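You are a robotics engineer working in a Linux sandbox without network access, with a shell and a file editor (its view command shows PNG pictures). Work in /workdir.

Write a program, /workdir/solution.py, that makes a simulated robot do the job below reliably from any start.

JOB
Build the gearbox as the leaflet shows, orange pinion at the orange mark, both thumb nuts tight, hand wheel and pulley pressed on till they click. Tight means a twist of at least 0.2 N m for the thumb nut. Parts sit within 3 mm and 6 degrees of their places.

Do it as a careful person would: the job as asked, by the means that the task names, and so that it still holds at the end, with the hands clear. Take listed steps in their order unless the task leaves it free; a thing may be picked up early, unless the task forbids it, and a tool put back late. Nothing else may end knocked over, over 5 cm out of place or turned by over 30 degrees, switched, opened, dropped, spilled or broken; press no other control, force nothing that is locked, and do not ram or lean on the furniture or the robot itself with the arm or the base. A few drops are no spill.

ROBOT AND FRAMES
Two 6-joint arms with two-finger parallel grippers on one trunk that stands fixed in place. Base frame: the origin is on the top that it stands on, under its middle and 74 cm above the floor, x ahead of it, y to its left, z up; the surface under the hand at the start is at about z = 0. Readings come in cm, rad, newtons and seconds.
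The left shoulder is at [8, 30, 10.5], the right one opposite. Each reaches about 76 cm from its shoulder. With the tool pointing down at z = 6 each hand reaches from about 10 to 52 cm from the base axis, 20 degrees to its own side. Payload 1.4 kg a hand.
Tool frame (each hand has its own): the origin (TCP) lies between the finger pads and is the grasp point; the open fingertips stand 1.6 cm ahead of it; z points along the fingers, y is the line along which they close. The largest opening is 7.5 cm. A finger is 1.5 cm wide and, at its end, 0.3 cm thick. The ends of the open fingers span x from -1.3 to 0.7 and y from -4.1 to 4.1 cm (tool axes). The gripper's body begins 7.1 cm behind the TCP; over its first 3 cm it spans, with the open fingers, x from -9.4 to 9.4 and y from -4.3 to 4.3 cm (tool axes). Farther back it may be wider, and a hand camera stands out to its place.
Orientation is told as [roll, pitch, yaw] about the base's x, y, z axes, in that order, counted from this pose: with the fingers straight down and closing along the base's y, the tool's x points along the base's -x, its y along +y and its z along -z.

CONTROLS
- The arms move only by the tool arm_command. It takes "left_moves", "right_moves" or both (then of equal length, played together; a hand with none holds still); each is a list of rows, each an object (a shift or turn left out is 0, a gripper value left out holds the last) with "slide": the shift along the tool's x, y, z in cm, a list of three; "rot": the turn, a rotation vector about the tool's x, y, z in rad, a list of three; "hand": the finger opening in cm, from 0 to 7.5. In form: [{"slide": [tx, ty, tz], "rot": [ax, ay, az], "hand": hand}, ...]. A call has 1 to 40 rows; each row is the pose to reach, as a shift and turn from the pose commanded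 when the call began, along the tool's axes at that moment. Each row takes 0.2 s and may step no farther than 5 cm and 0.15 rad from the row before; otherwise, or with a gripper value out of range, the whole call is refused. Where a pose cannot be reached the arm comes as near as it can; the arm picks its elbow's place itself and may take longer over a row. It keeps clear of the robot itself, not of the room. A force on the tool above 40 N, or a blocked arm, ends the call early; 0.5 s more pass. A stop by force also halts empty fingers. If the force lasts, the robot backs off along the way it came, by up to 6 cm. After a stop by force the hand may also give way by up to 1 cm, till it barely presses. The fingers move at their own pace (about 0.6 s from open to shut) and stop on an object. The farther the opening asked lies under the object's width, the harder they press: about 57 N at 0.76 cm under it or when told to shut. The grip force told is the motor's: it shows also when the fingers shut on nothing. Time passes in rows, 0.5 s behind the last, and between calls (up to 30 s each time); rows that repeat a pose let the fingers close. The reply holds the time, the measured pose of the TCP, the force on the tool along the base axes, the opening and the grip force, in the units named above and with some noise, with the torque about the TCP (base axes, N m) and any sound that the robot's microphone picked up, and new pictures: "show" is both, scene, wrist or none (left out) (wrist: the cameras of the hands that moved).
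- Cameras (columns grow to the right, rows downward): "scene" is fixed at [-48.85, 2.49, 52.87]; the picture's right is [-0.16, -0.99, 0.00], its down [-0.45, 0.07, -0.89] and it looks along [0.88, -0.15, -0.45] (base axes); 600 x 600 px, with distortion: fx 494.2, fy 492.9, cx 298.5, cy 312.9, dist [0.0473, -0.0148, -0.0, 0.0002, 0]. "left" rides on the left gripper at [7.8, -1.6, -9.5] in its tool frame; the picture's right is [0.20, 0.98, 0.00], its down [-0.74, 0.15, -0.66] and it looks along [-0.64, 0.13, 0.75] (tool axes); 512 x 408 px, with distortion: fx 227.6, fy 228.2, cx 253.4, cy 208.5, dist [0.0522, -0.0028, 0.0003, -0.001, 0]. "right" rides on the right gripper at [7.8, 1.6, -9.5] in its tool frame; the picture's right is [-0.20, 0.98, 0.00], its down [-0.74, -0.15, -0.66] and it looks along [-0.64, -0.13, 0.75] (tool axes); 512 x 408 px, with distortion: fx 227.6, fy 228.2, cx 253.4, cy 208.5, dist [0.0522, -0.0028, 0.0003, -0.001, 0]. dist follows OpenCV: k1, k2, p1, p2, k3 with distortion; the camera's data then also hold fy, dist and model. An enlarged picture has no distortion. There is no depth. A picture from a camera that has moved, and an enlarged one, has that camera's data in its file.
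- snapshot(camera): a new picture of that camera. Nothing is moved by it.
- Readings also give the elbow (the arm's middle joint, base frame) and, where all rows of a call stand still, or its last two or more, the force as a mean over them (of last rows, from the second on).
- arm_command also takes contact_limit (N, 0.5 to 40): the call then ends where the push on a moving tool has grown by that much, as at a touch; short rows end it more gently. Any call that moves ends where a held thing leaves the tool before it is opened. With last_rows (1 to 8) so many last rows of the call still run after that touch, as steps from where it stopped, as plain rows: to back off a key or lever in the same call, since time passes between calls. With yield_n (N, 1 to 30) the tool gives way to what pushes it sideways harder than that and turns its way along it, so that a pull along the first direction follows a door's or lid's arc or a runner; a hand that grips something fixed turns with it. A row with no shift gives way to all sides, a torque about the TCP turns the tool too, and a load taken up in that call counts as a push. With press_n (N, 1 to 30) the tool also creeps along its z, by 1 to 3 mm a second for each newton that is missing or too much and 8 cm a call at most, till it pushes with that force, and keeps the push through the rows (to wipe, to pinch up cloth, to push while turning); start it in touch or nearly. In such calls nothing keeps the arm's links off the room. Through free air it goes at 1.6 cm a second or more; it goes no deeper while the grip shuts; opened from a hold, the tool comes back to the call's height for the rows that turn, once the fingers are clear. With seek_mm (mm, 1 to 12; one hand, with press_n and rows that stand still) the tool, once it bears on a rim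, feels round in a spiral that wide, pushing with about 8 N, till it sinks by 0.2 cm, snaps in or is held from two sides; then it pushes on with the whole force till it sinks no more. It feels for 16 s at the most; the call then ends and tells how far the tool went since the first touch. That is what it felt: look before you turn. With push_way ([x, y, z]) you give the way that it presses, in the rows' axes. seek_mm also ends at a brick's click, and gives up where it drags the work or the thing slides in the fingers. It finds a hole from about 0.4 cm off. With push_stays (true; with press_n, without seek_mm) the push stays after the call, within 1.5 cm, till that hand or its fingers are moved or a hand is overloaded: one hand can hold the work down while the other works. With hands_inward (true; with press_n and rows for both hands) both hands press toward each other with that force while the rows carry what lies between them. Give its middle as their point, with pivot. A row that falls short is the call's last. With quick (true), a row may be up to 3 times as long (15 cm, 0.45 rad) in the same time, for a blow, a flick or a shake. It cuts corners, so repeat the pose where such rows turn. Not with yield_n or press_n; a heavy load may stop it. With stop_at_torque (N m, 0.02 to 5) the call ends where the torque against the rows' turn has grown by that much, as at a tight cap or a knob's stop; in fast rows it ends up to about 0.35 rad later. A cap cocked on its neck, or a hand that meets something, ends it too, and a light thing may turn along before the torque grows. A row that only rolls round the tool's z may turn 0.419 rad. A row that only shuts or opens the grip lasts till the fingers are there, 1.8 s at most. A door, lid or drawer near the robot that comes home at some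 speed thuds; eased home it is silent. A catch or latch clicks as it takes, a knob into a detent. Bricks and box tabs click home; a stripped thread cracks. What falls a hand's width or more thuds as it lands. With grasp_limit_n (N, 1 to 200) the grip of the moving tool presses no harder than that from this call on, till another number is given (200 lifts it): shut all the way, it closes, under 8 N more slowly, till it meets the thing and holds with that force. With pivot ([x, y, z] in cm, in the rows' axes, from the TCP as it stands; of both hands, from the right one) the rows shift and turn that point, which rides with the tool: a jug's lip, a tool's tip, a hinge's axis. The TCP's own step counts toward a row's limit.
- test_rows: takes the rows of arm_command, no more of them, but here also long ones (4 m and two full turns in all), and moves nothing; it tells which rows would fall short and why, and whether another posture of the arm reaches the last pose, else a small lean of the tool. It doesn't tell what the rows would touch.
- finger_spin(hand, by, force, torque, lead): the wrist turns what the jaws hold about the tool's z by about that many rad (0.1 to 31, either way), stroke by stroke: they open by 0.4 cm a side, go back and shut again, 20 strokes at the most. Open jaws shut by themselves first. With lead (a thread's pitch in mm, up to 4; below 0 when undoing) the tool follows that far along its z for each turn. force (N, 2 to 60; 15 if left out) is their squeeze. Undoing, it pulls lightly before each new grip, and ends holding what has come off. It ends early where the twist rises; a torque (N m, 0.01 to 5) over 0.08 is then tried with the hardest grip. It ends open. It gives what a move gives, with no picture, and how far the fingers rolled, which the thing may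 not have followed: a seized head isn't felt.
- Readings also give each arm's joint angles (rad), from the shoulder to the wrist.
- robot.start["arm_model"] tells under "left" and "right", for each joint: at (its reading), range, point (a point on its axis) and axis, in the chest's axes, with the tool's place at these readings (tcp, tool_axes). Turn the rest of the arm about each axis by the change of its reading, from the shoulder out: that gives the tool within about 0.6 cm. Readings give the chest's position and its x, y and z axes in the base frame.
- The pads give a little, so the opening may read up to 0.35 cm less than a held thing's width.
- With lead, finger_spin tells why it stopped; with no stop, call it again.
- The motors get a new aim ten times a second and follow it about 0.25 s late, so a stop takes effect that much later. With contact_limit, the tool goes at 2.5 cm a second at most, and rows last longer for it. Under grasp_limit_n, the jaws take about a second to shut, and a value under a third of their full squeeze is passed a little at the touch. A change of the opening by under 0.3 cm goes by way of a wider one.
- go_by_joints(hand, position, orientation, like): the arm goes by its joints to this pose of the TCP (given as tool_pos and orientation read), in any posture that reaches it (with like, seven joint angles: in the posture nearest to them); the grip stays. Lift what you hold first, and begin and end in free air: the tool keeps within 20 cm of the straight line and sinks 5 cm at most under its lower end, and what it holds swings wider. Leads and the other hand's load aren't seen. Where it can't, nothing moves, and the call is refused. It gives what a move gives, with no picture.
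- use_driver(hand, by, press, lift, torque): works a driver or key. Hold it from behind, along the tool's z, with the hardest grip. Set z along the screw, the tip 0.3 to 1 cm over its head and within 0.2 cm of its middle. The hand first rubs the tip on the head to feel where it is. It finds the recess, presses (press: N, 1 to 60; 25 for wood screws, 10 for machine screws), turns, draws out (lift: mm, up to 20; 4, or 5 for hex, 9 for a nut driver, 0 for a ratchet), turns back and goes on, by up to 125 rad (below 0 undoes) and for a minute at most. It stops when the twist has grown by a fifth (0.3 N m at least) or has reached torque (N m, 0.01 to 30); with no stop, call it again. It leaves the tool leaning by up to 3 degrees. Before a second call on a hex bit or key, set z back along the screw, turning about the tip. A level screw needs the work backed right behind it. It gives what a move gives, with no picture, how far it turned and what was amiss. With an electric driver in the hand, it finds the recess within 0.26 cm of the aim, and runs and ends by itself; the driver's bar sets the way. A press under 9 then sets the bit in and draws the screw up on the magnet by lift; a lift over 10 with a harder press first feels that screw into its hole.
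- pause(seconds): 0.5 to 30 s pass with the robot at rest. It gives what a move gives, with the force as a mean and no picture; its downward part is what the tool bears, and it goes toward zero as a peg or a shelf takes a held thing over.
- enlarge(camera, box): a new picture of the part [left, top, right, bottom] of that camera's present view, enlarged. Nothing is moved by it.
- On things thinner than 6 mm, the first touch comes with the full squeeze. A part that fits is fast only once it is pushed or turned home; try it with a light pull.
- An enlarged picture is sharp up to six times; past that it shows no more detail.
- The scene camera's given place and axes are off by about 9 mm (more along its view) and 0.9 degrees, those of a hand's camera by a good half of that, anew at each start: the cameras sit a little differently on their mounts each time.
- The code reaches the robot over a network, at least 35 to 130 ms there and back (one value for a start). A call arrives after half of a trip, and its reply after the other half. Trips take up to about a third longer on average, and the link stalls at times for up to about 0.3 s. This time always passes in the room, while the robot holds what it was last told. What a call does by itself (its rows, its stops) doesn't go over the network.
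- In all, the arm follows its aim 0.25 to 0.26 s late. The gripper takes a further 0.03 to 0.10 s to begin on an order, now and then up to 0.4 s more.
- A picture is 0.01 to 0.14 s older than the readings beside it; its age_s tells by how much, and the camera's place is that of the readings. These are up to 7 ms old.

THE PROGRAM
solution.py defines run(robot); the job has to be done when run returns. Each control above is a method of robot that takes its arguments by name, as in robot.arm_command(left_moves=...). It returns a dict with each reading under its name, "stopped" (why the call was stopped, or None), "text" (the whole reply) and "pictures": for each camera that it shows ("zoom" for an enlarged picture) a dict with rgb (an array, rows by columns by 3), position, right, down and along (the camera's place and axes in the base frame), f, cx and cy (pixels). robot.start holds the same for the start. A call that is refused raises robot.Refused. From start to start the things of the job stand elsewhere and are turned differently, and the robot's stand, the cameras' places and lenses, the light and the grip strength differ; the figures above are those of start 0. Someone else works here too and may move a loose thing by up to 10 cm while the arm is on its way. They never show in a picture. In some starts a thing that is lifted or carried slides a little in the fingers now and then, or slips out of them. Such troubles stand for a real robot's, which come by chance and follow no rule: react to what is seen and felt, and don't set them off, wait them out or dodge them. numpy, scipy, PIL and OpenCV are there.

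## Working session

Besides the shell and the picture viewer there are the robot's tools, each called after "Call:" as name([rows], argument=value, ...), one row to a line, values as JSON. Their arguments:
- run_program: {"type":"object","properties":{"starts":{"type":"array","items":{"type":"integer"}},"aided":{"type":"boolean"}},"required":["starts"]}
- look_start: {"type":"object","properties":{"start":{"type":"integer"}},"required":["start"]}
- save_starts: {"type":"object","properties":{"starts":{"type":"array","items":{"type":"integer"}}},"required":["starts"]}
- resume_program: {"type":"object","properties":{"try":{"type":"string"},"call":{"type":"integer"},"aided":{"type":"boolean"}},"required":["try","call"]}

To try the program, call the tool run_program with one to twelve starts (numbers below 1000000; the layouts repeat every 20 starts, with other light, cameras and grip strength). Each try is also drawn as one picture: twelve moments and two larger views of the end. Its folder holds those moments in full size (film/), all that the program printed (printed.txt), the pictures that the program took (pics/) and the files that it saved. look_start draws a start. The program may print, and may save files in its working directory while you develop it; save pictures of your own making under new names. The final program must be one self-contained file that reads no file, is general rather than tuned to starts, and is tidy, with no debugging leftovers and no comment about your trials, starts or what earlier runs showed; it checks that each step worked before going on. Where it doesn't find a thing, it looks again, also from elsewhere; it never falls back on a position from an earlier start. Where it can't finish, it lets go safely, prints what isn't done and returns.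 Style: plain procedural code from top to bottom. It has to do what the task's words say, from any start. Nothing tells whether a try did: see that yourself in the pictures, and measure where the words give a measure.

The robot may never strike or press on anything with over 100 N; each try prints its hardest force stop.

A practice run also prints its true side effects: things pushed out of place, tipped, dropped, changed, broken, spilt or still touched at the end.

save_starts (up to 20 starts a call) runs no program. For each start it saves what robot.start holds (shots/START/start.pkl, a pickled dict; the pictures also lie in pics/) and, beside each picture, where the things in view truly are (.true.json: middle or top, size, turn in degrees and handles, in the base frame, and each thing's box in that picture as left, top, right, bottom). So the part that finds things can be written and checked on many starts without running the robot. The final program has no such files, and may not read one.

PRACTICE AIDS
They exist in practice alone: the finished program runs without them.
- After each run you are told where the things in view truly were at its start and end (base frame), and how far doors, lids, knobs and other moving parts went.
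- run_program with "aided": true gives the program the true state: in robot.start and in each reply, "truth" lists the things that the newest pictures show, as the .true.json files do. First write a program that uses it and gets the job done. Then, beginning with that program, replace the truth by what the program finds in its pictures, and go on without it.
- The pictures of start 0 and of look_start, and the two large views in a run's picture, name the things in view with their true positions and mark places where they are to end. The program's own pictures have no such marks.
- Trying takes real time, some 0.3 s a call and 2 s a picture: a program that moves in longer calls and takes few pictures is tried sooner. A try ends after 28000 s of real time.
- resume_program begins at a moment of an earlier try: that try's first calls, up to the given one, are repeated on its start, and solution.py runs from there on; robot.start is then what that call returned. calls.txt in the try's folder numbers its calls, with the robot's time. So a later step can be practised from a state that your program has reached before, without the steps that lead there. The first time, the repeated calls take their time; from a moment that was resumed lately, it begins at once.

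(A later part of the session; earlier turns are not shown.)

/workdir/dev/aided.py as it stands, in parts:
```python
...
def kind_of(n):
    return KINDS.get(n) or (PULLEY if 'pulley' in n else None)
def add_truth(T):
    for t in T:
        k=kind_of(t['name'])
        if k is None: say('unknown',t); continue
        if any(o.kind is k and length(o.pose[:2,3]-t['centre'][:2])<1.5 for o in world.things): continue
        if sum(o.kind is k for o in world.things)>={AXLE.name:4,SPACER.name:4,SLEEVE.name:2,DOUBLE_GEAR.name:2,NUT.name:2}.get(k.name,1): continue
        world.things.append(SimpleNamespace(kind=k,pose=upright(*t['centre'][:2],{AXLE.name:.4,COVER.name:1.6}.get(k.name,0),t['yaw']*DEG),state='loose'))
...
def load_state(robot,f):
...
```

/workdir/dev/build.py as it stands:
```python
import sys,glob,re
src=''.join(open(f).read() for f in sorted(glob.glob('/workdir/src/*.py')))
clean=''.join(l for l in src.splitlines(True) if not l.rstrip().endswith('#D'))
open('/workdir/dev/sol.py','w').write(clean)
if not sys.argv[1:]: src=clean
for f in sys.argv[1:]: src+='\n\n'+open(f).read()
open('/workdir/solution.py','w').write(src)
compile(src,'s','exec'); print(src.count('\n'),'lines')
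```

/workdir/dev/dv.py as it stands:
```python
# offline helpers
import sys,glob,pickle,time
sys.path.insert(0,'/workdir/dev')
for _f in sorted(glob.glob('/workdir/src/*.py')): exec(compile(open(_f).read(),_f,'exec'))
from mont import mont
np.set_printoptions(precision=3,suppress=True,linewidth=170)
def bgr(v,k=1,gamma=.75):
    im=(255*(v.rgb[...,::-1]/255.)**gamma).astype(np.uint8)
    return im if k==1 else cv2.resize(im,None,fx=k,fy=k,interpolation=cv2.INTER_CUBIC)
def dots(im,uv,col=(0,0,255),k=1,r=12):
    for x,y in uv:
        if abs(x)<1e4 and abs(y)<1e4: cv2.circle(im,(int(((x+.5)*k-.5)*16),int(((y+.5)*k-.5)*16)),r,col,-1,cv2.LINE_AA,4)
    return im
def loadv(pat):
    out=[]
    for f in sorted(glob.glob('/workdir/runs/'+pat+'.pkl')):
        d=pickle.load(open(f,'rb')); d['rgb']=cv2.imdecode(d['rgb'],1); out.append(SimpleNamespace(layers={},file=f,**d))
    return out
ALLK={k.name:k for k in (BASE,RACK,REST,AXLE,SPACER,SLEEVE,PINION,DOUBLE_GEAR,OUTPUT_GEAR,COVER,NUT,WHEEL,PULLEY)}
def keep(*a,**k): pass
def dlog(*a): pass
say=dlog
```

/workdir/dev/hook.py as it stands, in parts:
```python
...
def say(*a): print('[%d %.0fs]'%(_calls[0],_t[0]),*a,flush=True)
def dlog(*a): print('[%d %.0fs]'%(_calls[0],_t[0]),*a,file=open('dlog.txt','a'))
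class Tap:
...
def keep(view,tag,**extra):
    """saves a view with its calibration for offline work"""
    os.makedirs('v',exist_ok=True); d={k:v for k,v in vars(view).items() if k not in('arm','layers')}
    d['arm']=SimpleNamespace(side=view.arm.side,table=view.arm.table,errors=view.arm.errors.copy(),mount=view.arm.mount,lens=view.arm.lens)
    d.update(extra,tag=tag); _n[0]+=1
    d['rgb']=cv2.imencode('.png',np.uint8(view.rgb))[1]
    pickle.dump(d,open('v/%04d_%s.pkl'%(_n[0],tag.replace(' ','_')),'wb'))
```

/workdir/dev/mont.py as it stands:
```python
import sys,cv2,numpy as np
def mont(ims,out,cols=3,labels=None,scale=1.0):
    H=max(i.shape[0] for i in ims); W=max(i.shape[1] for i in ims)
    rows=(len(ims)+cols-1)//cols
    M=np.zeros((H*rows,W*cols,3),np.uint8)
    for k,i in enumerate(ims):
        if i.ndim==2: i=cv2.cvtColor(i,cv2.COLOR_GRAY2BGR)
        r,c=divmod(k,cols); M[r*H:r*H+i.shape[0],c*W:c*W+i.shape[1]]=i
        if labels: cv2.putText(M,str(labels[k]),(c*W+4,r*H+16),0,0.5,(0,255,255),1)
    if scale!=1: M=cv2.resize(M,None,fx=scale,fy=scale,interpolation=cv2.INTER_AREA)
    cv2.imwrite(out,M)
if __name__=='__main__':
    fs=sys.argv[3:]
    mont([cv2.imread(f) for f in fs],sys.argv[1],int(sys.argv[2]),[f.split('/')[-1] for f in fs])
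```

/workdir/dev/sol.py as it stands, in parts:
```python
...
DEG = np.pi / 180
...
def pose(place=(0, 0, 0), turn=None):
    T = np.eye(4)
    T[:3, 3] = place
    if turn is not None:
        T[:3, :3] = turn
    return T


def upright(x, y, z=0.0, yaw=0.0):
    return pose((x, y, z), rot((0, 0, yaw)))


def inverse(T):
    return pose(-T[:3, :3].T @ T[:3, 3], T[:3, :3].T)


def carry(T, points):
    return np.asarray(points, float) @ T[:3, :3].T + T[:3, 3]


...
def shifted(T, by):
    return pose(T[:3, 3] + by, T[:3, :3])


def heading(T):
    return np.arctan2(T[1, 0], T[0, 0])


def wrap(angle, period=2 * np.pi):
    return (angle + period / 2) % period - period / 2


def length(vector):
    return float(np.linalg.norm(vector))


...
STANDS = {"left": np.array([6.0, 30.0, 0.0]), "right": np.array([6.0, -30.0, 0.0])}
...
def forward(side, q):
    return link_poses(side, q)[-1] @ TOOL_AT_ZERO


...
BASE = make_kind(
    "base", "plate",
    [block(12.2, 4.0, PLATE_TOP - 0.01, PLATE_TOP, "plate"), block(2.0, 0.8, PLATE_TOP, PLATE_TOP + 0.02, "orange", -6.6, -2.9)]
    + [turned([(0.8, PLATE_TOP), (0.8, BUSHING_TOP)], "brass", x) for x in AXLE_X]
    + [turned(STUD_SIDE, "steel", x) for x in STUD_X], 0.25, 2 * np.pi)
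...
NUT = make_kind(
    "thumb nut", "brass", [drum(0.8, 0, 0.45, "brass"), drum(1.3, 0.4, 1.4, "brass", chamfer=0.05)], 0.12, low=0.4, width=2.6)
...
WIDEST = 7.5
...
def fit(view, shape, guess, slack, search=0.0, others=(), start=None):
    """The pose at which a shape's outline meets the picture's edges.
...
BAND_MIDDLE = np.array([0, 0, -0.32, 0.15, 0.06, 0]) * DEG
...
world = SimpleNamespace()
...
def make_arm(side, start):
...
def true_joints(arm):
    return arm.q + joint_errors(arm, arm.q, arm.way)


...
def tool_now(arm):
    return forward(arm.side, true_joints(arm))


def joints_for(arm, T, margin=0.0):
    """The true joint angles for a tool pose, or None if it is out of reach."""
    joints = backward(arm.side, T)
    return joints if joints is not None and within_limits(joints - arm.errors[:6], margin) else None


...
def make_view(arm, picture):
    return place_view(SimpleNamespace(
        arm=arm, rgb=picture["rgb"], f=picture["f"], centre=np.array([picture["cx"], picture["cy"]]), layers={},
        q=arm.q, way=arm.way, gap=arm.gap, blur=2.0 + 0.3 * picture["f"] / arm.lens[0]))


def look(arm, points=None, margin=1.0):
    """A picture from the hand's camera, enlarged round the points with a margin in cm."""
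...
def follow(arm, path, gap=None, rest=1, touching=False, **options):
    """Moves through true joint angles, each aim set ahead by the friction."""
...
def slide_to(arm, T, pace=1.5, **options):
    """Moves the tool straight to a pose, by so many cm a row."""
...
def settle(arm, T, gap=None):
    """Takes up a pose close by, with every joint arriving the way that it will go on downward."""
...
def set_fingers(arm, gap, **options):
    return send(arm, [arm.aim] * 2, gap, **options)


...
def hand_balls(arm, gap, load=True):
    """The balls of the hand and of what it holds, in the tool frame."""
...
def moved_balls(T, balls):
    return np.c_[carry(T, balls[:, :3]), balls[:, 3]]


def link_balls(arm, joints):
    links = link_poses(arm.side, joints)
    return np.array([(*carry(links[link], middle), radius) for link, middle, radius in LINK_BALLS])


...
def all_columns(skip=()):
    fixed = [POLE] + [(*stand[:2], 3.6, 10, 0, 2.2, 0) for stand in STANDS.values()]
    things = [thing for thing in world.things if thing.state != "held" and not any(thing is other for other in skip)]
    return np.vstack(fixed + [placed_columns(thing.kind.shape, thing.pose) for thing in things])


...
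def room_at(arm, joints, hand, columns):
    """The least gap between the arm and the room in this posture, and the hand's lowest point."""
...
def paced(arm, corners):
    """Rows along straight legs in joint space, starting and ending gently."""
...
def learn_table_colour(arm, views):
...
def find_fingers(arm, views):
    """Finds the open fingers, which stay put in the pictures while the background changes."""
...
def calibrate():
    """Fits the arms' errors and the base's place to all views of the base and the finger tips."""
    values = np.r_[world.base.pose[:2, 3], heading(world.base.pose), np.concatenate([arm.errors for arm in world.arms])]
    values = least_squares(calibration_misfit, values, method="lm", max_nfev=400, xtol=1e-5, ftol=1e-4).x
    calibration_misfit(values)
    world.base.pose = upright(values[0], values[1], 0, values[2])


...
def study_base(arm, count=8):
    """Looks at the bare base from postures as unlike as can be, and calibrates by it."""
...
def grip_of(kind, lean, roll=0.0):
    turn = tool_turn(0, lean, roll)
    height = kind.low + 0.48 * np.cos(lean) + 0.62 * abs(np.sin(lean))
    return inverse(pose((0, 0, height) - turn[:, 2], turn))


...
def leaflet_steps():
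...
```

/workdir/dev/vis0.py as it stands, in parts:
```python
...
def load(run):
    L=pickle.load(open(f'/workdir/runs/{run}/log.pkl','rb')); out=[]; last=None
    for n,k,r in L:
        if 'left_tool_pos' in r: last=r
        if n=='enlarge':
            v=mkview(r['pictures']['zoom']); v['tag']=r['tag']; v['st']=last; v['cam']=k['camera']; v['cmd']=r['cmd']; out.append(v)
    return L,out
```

```bash
cd /workdir; cut -c1-320 runs/016_start8/dlog.txt | sed 's/  */ /g'
```

```text
[1 970s] down 0.0 [2.03 2.37 0.22] [1.6, -0.1, 2.1] [-0.04, 0.03, 0.1] None
[2 972s] down -0.2 [ 1.24 0.96 -1.51] [1.3, 0.4, 2.3] [-0.03, 0.04, 0.05] None
[3 973s] down -0.4 [ 1.25 1.67 -2.96] [1.0, -0.4, 2.9] [-0.08, -0.04, -0.05] None
[4 974s] down -0.6 [ 1.14 1.55 -4.28] [0.6, -0.8, 1.8] [-0.09, -0.03, 0.04] None
[5 975s] down -0.8 [ 0.56 1.32 -8.77] [4.1, 4.8, 1.3] [-0.03, 0.04, 0.04] None
[6 976s] down -1.0 [ 1.09 1.24 -11.07] [3.7, 6.9, 1.0] [-0.06, 0.0, 0.06] None
[7 978s] down -1.2 [ 1.19 1.14 -11.57] [4.5, 7.2, 2.7] [-0.06, 0.04, 0.1] None
[8 979s] down -1.4 [ 1.11 1.07 -11.74] [4.6, 6.4, 3.8] [-0.04, 0.01, 0.04] None
[9 980s] down -1.6 [ 1.15 1.03 -11.9 ] [3.9, 6.5, 3.8] [-0.1, 0.04, 0.09] None
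[10 981s] !! ['heard: snap'] ['stopped', 'text', 'time', 'heard', 'pictures']
[10 981s] down -1.8 [ 1.04 1.19 -11.72] [1.0, 2.7, 7.6] [-0.07, 0.07, 0.08] None
[11 982s] down -2.0 [ 1.03 1.16 -11.82] [0.4, 2.2, 7.9] [-0.06, 0.06, -0.07] None
[12 984s] down -2.5 [ 0.95 1.1 -11.99] [2.1, 4.1, 12.0] [-0.08, 0.11, -0.05] None
[13 985s] down -3.0 [ 0.89 0.96 -12.15] [1.6, 3.2, 13.9] [-0.12, 0.11, -0.04] None
[14 986s] down -3.5 [ 0.84 1.03 -12.4 ] [0.4, 4.0, 14.9] [-0.14, 0.12, -0.05] None
[15 987s] down -4.0 [ 0.5 0.73 -12.64] [0.7, 3.2, 17.0] [-0.12, 0.14, -0.03] None
[16 988s] down -4.5 [ 0.43 0.7 -12.79] [-0.1, 2.5, 18.8] [-0.11, 0.13, 0.0] None
[17 990s] down -5.0 [ 0.49 0.56 -12.85] [0.0, 2.4, 20.7] [-0.15, 0.14, -0.04] None
[18 991s] down -5.5 [ 0.41 0.51 -13.01] [-0.9, 1.4, 21.8] [-0.2, 0.17, 0.02] None
[19 992s] down -6.0 [ 0.27 0.49 -13.16] [-1.4, 1.6, 25.5] [-0.2, 0.18, 0.02] None
[20 993s] down -6.5 [ 0. 0.03 -13.82] [-2.4, -0.2, 25.7] [-0.22, 0.23, 0.01] None
[21 994s] down -7.0 [ -0.69 -0.84 -15.1 ] [-1.1, 0.3, 28.0] [-0.24, 0.28, 0.03] None
[22 995s] down -7.5 [ -1.11 -0.88 -17.52] [-1.4, 0.5, 28.7] [-0.2, 0.3, 0.04] None
[23 996s] down -8.0 [ -1.29 -0.74 -18.9 ] [-1.6, -0.2, 31.0] [-0.22, 0.23, 0.03] None
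[24 998s] down -8.5 [ -1.4 -0.29 -19.18] [-2.7, -0.4, 33.3] [-0.19, 0.29, 0.06] None
[27 1001s] up 0 [ 0.69 0.97 -11.18] [-2.7, -7.0, -8.0]
[28 1002s] up 1 [ 1.09 0.99 -11.73] [-3.7, -8.2, -6.2]
[29 1004s] up 2 [ 0.78 0.55 -11.03] [-3.1, -5.2, -9.7]
[30 1005s] up 3 [ 1.09 1.81 -6.43] [-2.0, -6.0, -9.8]
[31 1006s] up 4 [ 0.89 1.92 -5.13] [-2.4, -6.6, -9.9]
```

```bash
cd /workdir
cat > dev/x3.py <<'E'
def turning_spins(arm,T,grip):
    hand,columns,runs=hand_balls(arm,3.6,False),all_columns([t for t in world.things if t.kind is NUT]),[[]]
    for spin in np.arange(4*np.pi,0,-0.1):
        tool=T@upright(0,0,0,spin)@inverse(grip); j=joints_for(arm,shifted(tool,(0,0,1)),.06)
        if j is not None and j[2]>-1.0 and room_at(arm,joints_for(arm,tool,-.1),hand,columns)[0]>.25: runs[-1].append(spin)
        elif runs[-1]: runs.append([])
    best=max(runs,key=len); k=max(0,(len(best)-30)//2)
    return best[k:k+30]
def run(robot):
    load_state(robot,'013_start8/state4.pkl'); arm=world.arms[1]; seat=world.seats[15]; S=arm.side; arm.aim=arm.q+BAND_MIDDLE; arm.way=np.zeros(6)
    T=upright(28.55,-2.02,5.95); grip=grip_of(NUT,0); spins=turning_spins(arm,upright(28.61,-2.26,6.66),grip)
    def tool(s,dz=0): return shifted(T@upright(0,0,0,s)@inverse(grip),(0,0,dz))
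    for n in range(4):
        v=look(arm,[T[:3,3]+(0,0,.5)],5); r=fit(v,NUT.shape,T,(.004,.004,.001,.2,.2,.03),.3); T[:3,3]=r.pose[:3,3]; settle(arm,tool(spins[0])); keep(v,'s')
        set_fingers(arm,3.6 if n==0 else 0); big=0
        for s in np.arange(spins[0],spins[-1],-.1):
            r=follow(arm,[joints_for(arm,tool(s),-.1)],touching=True); dlog(n,'%.2f %.2f'%(spins[0]-s,wrap(heading(tool(spins[0]))-heading(tool_now(arm)))),(tool_now(arm)-tool(s))[:3,3]*10,r[S+'_wrist_force'],r[S+'_wrist_torque'],r['stopped'])
            big+=r[S+'_wrist_torque'][2]>.3
            if big>7 or r['stopped']: break
        set_fingers(arm,3.6); follow(arm,[joints_for(arm,tool(k),-.1) for k in np.arange(s,spins[0]+.01,.1)])
        if big>7: break
    keep(look(arm,[T[:3,3]+(0,0,.5)],5),'e'); slide_to(arm,shifted(tool_now(arm),(0,0,3)))
E
python3 dev/build.py dev/hook.py dev/aided.py dev/x3.py
```

```text
1331 lines
```

Call:
resume_program(try="013_start8", call=506)

```text
start 8: the program ran to its end; ended at 1005 s after 90 calls; force stops 0; side effects: none; picture: runs/017_start8/film.png
truly, at the start (base frame, cm): gearbox base middle [26.0, 7.7, 3.7], turned 100.0 degrees; steel axle middle [46.4, 30.3, 3.2], turned -104.0 degrees; steel axle middle [45.6, 26.8, 3.2], turned -104.0 degrees; steel axle middle [44.7, 23.3, 3.2], turned -104.0 degrees; steel axle middle [43.9, 19.8, 3.2], turned -104.0 degrees; short spacer middle [14.7, -2.9, 0.6], turned 117.0 degrees; short spacer middle [35.3, 1.1, 0.6], turned 124.0 degrees; short spacer middle [47.1, 12.6, 0.6], turned -58.0 degrees; short spacer middle [35.8, 5.6, 0.6], turned -23.0 degrees; pillar sleeve middle [31.0, 27.9, 2.0], turned -34.0 degrees; pillar sleeve middle [44.6, 36.4, 2.0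], turned 39.0 degrees; input pinion middle [20.5, -21.1, 2.8], turned -116.0 degrees; double gear middle [34.3, -21.8, 1.2], turned -84.0 degrees; double gear middle [46.5, -33.4, 1.2], turned -67.0 degrees; output gear middle [27.2, -17.7, 1.6], turned -93.0 degrees; acrylic cover middle [47.2, -2.2, 1.9], turned -89.0 degrees
truly, at the end (base frame, cm): gearbox base middle [26.1, 7.6, 3.7], turned 100.0 degrees; steel axle middle [25.8, 9.4, 3.2], turned -61.0 degrees; pillar sleeve middle [24.3, 17.7, 3.4], turned 51.0 degrees; pillar sleeve middle [27.9, -2.4, 3.4], turned -29.0 degrees; input pinion middle [27.1, 2.2, 4.6], turned -52.0 degrees; double gear middle [25.8, 9.4, 4.2], turned -30.0 degrees; double gear middle [26.4, 5.8, 3.0], turned 27.0 degrees; output gear middle [25.1, 13.0, 5.8], turned -58.0 degrees; acrylic cover middle [26.1, 7.7, 5.7], turned -80.0 degrees; thumb nut middle [27.9, -2.4, 6.6], turned -101.0 degrees; thumb nut middle [46.2, -25.8, 0.7], turned -94.0 degrees; hand wheel middle [36.4, -41.6, 1.6], turned -47.0 degrees; output pulley middle [32.3, -33.0, 0.7], turned 57.0 degrees; cover rest middle [47.2, -2.2, 0.8], turned -89.0 degrees; axle rack middle [45.3, 25.0, 1.0], turned -103.0 degrees; gearbox leaflet middle [63.1, -0.7, 13.3], turned -90.0 degrees
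```

```bash
cd /workdir; python3 - <<'E'
import re
rows={}
for l in open('runs/017_start8/dlog.txt'):
    m=re.match(r'\[\d+ \d+s\] (\d) (\S+) (\S+) \[(.*?)\] \[(.*?)\] \[(.*?)\] (.*)',l)
    if m: rows.setdefault(m[2],[]).append('%s lag %.2f xyz %s F %s Tz %s %s'%(m[1],float(m[2])-float(m[3]),','.join('%.0f'%float(x) for x in m[4].split()),','.join('%.0f'%float(x) for x in m[5].split(',')),m[6].split(',')[2],m[7].replace('None','')))
    else: print(l)
for k,v in rows.items(): print(k,' | '.join(v))
E
```

```text
0.00 0 lag 0.00 xyz 0,-0,-1 F -4,-5,-2 Tz  0.06  | 1 lag 0.00 xyz 0,-1,3 F -3,-7,-1 Tz  0.1  | 2 lag -0.01 xyz -0,-0,3 F -4,-6,-2 Tz  0.07 
0.10 0 lag 0.01 xyz 1,0,1 F -4,-5,-2 Tz  0.07  | 1 lag 0.01 xyz 0,-0,3 F -4,-5,0 Tz  0.09  | 2 lag 0.01 xyz -0,0,2 F -3,-7,-0 Tz  0.14 
0.20 0 lag 0.00 xyz 1,-0,1 F -4,-5,-2 Tz  0.08  | 1 lag 0.02 xyz 0,-0,3 F -4,-6,1 Tz  0.1  | 2 lag 0.01 xyz -0,0,2 F -4,-5,1 Tz  0.14 
0.30 0 lag 0.00 xyz 2,0,1 F -4,-5,-2 Tz  0.07  | 1 lag 0.01 xyz 0,-0,2 F -5,-4,-1 Tz  0.14  | 2 lag 0.01 xyz -0,0,2 F -5,-6,-0 Tz  0.22 
0.40 0 lag 0.00 xyz 1,-1,1 F -5,-6,-3 Tz  0.1  | 1 lag 0.02 xyz 0,-1,3 F -3,-4,0 Tz  0.12  | 2 lag 0.02 xyz -0,0,2 F -4,-5,-0 Tz  0.26 
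0.50 0 lag 0.00 xyz -0,-1,0 F -5,-6,-1 Tz  0.07  | 1 lag 0.01 xyz 0,-1,2 F -5,-6,-1 Tz  0.05  | 2 lag 0.04 xyz -0,0,2 F -4,-5,1 Tz  0.38 
0.60 0 lag 0.00 xyz -0,0,1 F -4,-6,-1 Tz  0.06  | 1 lag 0.01 xyz -0,-1,2 F -3,-5,-0 Tz  0.11  | 2 lag 0.04 xyz -0,-0,2 F -3,-6,-0 Tz  0.47 
0.70 0 lag 0.00 xyz -1,-1,0 F -4,-6,-2 Tz  0.07  | 1 lag 0.01 xyz -0,-1,2 F -5,-7,-1 Tz  0.08  | 2 lag 0.06 xyz 0,-0,2 F -6,-6,-1 Tz  0.6 
0.80 0 lag 0.00 xyz -0,-0,1 F -4,-5,-2 Tz  0.08  | 1 lag 0.02 xyz -0,-1,2 F -3,-5,-1 Tz  0.15  | 2 lag 0.08 xyz 0,-0,2 F -5,-7,-0 Tz  0.73 
0.90 0 lag 0.00 xyz -0,0,1 F -5,-5,-2 Tz  0.06  | 1 lag 0.01 xyz -0,-1,2 F -4,-6,-0 Tz  0.09  | 2 lag 0.08 xyz 0,0,2 F -4,-6,-1 Tz  0.83 
1.00 0 lag 0.00 xyz 0,0,1 F -4,-6,-2 Tz  0.09  | 1 lag 0.02 xyz -0,-1,2 F -4,-5,-0 Tz  0.1  | 2 lag 0.08 xyz 0,0,2 F -6,-6,-1 Tz  0.76 
1.10 0 lag 0.01 xyz 1,-1,1 F -4,-6,-3 Tz  0.04  | 1 lag 0.01 xyz -0,-1,2 F -4,-7,-1 Tz  0.09  | 2 lag 0.07 xyz 0,1,2 F -3,-4,0 Tz  0.63 
1.20 0 lag 0.01 xyz -1,0,2 F -6,-6,-2 Tz  0.07  | 1 lag 0.01 xyz -0,-1,2 F -5,-5,-1 Tz  0.14  | 2 lag 0.04 xyz 1,2,1 F -5,-6,-1 Tz  0.44 
1.30 0 lag 0.00 xyz 1,0,1 F -4,-5,-2 Tz  0.07  | 1 lag 0.01 xyz -0,-1,2 F -5,-7,-2 Tz  0.15 
1.40 0 lag 0.00 xyz 1,2,1 F -5,-5,-1 Tz  0.06  | 1 lag 0.01 xyz -0,-1,2 F -6,-7,-2 Tz  0.06 
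1.50 0 lag 0.00 xyz -0,0,1 F -0,0,1 Tz  0.06  | 1 lag 0.01 xyz -0,-1,2 F -5,-6,-2 Tz  0.12 
1.60 0 lag 0.00 xyz 1,1,-1 F 3,4,1 Tz  0.09  | 1 lag 0.01 xyz -0,-1,2 F -5,-6,-0 Tz  0.09 
1.70 0 lag 0.01 xyz 2,1,-1 F 4,5,2 Tz  0.12  | 1 lag 0.01 xyz 0,-1,2 F -0,0,4 Tz  0.13 
1.80 0 lag 0.00 xyz 1,0,-3 F 5,5,1 Tz  0.07  | 1 lag 0.01 xyz 0,-1,1 F 4,6,4 Tz  0.1 
1.90 0 lag 0.00 xyz 1,0,-4 F 4,5,1 Tz  0.08  | 1 lag 0.01 xyz -0,-1,1 F 6,4,3 Tz  0.09 
2.00 0 lag 0.00 xyz 0,0,-4 F 4,6,1 Tz  0.07  | 1 lag 0.01 xyz -0,-1,1 F 6,5,3 Tz  0.09 
2.10 0 lag 0.00 xyz 0,0,-4 F 6,6,1 Tz  0.05  | 1 lag 0.02 xyz 0,-1,1 F 4,3,2 Tz  0.1 
2.20 0 lag 0.00 xyz 0,1,-4 F 5,6,1 Tz  0.05  | 1 lag 0.01 xyz -0,-1,1 F 6,5,3 Tz  0.08 
2.30 0 lag 0.00 xyz 1,0,-3 F 4,5,1 Tz  0.06  | 1 lag 0.02 xyz -0,-1,1 F 4,4,3 Tz  0.12 
2.40 0 lag 0.01 xyz 1,1,-4 F 5,6,1 Tz  0.07  | 1 lag 0.01 xyz -0,-1,1 F 3,3,2 Tz  0.1 
2.50 0 lag 0.01 xyz 1,0,-3 F 6,6,2 Tz  0.08  | 1 lag 0.02 xyz -0,-1,1 F 4,4,3 Tz  0.11 
2.60 0 lag 0.01 xyz 1,1,-4 F 4,6,2 Tz  0.09  | 1 lag 0.02 xyz 0,-1,1 F 4,4,3 Tz  0.13 
2.70 0 lag 0.00 xyz 1,-0,-3 F 4,5,1 Tz  0.09  | 1 lag 0.02 xyz 0,-1,1 F 4,4,4 Tz  0.08 
2.80 0 lag 0.00 xyz 0,0,-3 F 5,4,1 Tz  0.09  | 1 lag 0.01 xyz -0,-1,1 F 4,5,3 Tz  0.1 
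```

```bash
cd /workdir
cat > dev/t6.py <<'E'
exec(open('/workdir/dev/dv.py').read())
lay=pickle.load(open('/workdir/dev/lay.pkl','rb'))
for s,L in sorted(lay.items()):
    T=list(L.values()); B=[t for t in T if t['name']=='gearbox base'][0]; c=[t for t in T if 'cover' in t['name']][0]; P=upright(*c['centre'][:2],0,c['yaw']*DEG)
    if carry(inverse(P),(*B['centre'][:2],0))[1]>0: P=P@upright(0,0,0,np.pi)
    st=pickle.load(open('/workdir/shots/%d/start.pkl'%s,'rb'))
    R=[min((length(t['centre'][:2]-S[:2]),np.arctan2(*(t['centre'][:2]-S[:2])[::-1])/DEG*np.sign(S[1])) for S in STANDS.values()) for t in T]
    loc=np.array([carry(inverse(P),(*t['centre'][:2],0)) for t in T])
    print(s,'wall dir %4.0f'%(heading(P)/DEG+90),'stands',*[carry(inverse(P),S)[:2].round() for S in STANDS.values()],'r %.0f..%.0f'%(min(R)[0],max(R)[0]),'out bearing %.0f..%.0f'%(min(r[1] for r in R),max(r[1] for r in R)),'along %.0f..%.0f depth %.0f..%.0f'%(loc[:,0].min(),loc[:,0].max(),loc[:,1].min(),loc[:,1].max()),'base',carry(inverse(P),(*B['centre'][:2],0))[:2].round(),np.round(st['left_tool_pos']),np.round(st['right_tool_pos']))
arm=make_arm('left',st)
for q in ([0,-24,20,-13,0,0],[0,-24,22,-6,0,0],[0,-20,-5,-5,0,0],[0,-30,5,-5,0,0],[0,-35,10,-8,0,0]):
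    T=forward('left',np.array(q)*DEG); H=moved_balls(T,hand_balls(arm,7.5)); Lb=link_balls(arm,np.array(q)*DEG)
    print(q,'tcp',T[:3,3]-STANDS['left'],'cam',(T@arm.mount)[:3,3]-STANDS['left'],'rmax',(H[:,0]+H[:,3]).max()-6,(Lb[:,0]+Lb[:,3]).max()-6,'back',(Lb[:,0]-Lb[:,3]).min()-6)
E
python3 dev/t6.py
```

```text
0 wall dir   40 stands [-50.  -3.] [ -4. -42.] r 19..52 out bearing -81..3 along -32..28 depth -23..2 base [  8. -20.] [31. 29. 18.] [ 40. -29.  12.]
1 wall dir   -7 stands [-21. -43.] [ 38. -36.] r 13..48 out bearing -62..38 along -46..29 depth -28..3 base [  4. -25.] [40. 29. 11.] [ 40. -29.  12.]
2 wall dir   45 stands [-50.   1.] [ -8. -41.] r 14..49 out bearing -115..12 along -44..28 depth -18..6 base [  5. -18.] [30. 24. 12.] [ 40. -29.  12.]
3 wall dir   45 stands [-44.   5.] [ -1. -38.] r 13..54 out bearing -91..27 along -30..40 depth -28..9 base [  6. -10.] [31. 29. 18.] [ 40. -29.  12.]
4 wall dir   -4 stands [-29. -40.] [ 31. -35.] r 11..50 out bearing -73..21 along -32..34 depth -31..11 base [  8. -22.] [40. 29. 11.] [ 40. -29.  12.]
5 wall dir   45 stands [-50.   1.] [ -8. -41.] r 9..53 out bearing -80..12 along -41..32 depth -24..10 base [ -1. -14.] [31. 29. 18.] [ 40. -29.  12.]
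6 wall dir   -2 stands [-22. -40.] [ 38. -38.] r 20..46 out bearing -84..27 along -35..30 depth -37..2 base [ -2. -17.] [40. 29. 12.] [ 40. -29.  12.]
7 wall dir   12 stands [-28. -34.] [ 31. -46.] r 23..48 out bearing -79..23 along -34..32 depth -36..6 base [  1. -13.] [40. 29. 12.] [ 40. -29.  13.]
8 wall dir    1 stands [-33. -41.] [ 27. -42.] r 17..50 out bearing -72..9 along -39..31 depth -33..0 base [-10. -21.] [40. 29. 11.] [ 40. -30.  12.]
9 wall dir    0 stands [-23. -38.] [ 37. -38.] r 14..47 out bearing -59..20 along -38..34 depth -29..7 base [ -1. -13.] [40. 29. 11.] [ 40. -29.  12.]
10 wall dir   33 stands [-48.  -5.] [  2. -38.] r 10..53 out bearing -82..29 along -38..32 depth -22..10 base [  1. -12.] [31. 30. 18.] [ 40. -29.  12.]
11 wall dir    0 stands [-24. -38.] [ 36. -38.] r 13..45 out bearing -44..19 along -34..27 depth -27..0 base [ -1. -14.] [40. 29. 11.] [ 40. -29.  13.]
12 wall dir   45 stands [-50.   4.] [ -7. -38.] r 14..45 out bearing -99..30 along -35..30 depth -28..1 base [  4. -19.] [30. 24. 18.] [ 40. -30.  12.]
13 wall dir    1 stands [-41. -37.] [ 19. -38.] r 12..54 out bearing -51..50 along -32..34 depth -30..17 base [  8. -24.] [40. 29. 12.] [ 40. -29.  12.]
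14 wall dir    0 stands [-33. -38.] [ 27. -38.] r 14..47 out bearing -67..9 along -32..33 depth -32..5 base [  1. -21.] [40. 29. 11.] [ 40. -30.  12.]
15 wall dir   -9 stands [-37. -46.] [ 22. -37.] r 21..48 out bearing -78..17 along -40..27 depth -37..4 base [ -1. -12.] [40. 29. 12.] [ 40. -29.  12.]
16 wall dir   89 stands [-25.  16.] [-24. -44.] r 15..60 out bearing -130..-18 along -39..32 depth -33..1 base [  2. -22.] [30. 24. 12.] [ 40. -29.  12.]
17 wall dir   -2 stands [-38. -43.] [ 22. -41.] r 13..48 out bearing -57..11 along -41..26 depth -28..3 base [ -2. -23.] [40. 29. 11.] [ 40. -30.  12.]
18 wall dir    2 stands [-33. -37.] [ 27. -39.] r 18..48 out bearing -59..7 along -36..29 depth -23..4 base [  1. -22.] [40. 30. 11.] [ 40. -29.  12.]
19 wall dir    5 stands [ -3. -35.] [ 56. -40.] r 11..60 out bearing -83..69 along -41..20 depth -34..21 base [-12. -13.] [19. 63. 12.] [ 40. -29.  12.]
[0, -24, 20, -13, 0, 0] tcp [18.102  0.    18.046] cam [ 7.866 -1.689 24.863] rmax 25.61369115085319 26.082821554101884 back -14.278521041508705
[0, -24, 22, -6, 0, 0] tcp [14.525  0.    17.06 ] cam [ 5.482 -1.689 25.396] rmax 23.174861160930483 25.44946564488402 back -14.278521041508705
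[0, -20, -5, -5, 0, 0] tcp [20.844  0.    28.089] cam [ 9.337 -1.689 32.43 ] rmax 26.428408664429163 24.41962644707827 back -12.563533798130221
[0, -30, 5, -5, 0, 0] tcp [16.673  0.    26.144] cam [ 5.166 -1.689 30.485] rmax 22.257740448226816 20.24895823087592 back -16.75
[0, -35, 10, -8, 0, 0] tcp [15.924  0.    25.368] cam [ 4.205 -1.689 29.1  ] rmax 21.02485805327989 18.477775473616916 back -18.69977556330272
```

```bash
cd /workdir; cat > dev/x4.py <<'E'
def run(robot):
    world.robot=Tap(robot); st=robot.start; world.arms=[make_arm(h,st) for h in('left','right')]; world.boards=[]; world.things=[]; world.seats=leaflet_steps()
    TR={}
    def note():
        for t in world.truth: TR[(t['name'],round(t['centre'][0]),round(t['centre'][1]))]=t
    def go(arm,q):
        r=follow(arm,paced(arm,[true_joints(arm),np.array(q)*DEG]),WIDEST)
        if r['stopped'] or np.abs(true_joints(arm)-np.array(q)*DEG).max()>3*DEG: say('blocked',arm.side,q,true_joints(arm)/DEG,r['stopped'])
    for arm in world.arms: go(arm,[arm.q[0]/DEG,-30,20,-6,0,0])
    for arm in world.arms:
        sg=1 if arm.side=='left' else -1; s0=arm.home[0]/DEG*sg; sw=np.linspace(s0,-100,int(np.ceil((s0+100)/36))+1)*sg
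        for s in sw:
            go(arm,[s,-33,8,-6,0,0]); keep(look(arm),'far'); note()
            for box in([0,0,280,223],[232,0,512,223]):
                keep(make_view(arm,world.robot.enlarge(camera=arm.side,box=box)['pictures']['zoom']),'zoom'); note()
            world.robot.enlarge(camera=arm.side,box=[216,190,296,254]); note()
        for s in sw[::-1]:
            go(arm,[s,-30,24,-6,0,0]); keep(look(arm),'near'); note()
    B=[t for t in TR.values() if t['name']=='gearbox base'][0]
    add_truth([t for t in TR.values() if kind_of(t['name'])]); world.base=[t for t in world.things if t.kind is BASE][0]
    for t in TR.values():
        if 'leaflet' in t['name']:
            P=upright(*t['centre'][:2],0,t['yaw']*DEG)
            if carry(inverse(P),world.base.pose[:3,3])[1]>0: P=P@upright(0,0,0,np.pi)
            world.boards.append(SimpleNamespace(pose=P@pose((0,-7,0)),half=22,lean=22*DEG,height=28))
    for arm in world.arms:
        vs=study_base(arm)
        if vs: learn_table_colour(arm,vs); find_fingers(arm,vs); calibrate()
        for v in vs: keep(v,'base')
    pickle.dump((world.arms,world.base.pose,TR),open('cal.pkl','wb'))
    say([len(a.base_views) for a in world.arms])
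E
python3 dev/build.py dev/hook.py dev/aided.py dev/x4.py
```

```text
1340 lines
```

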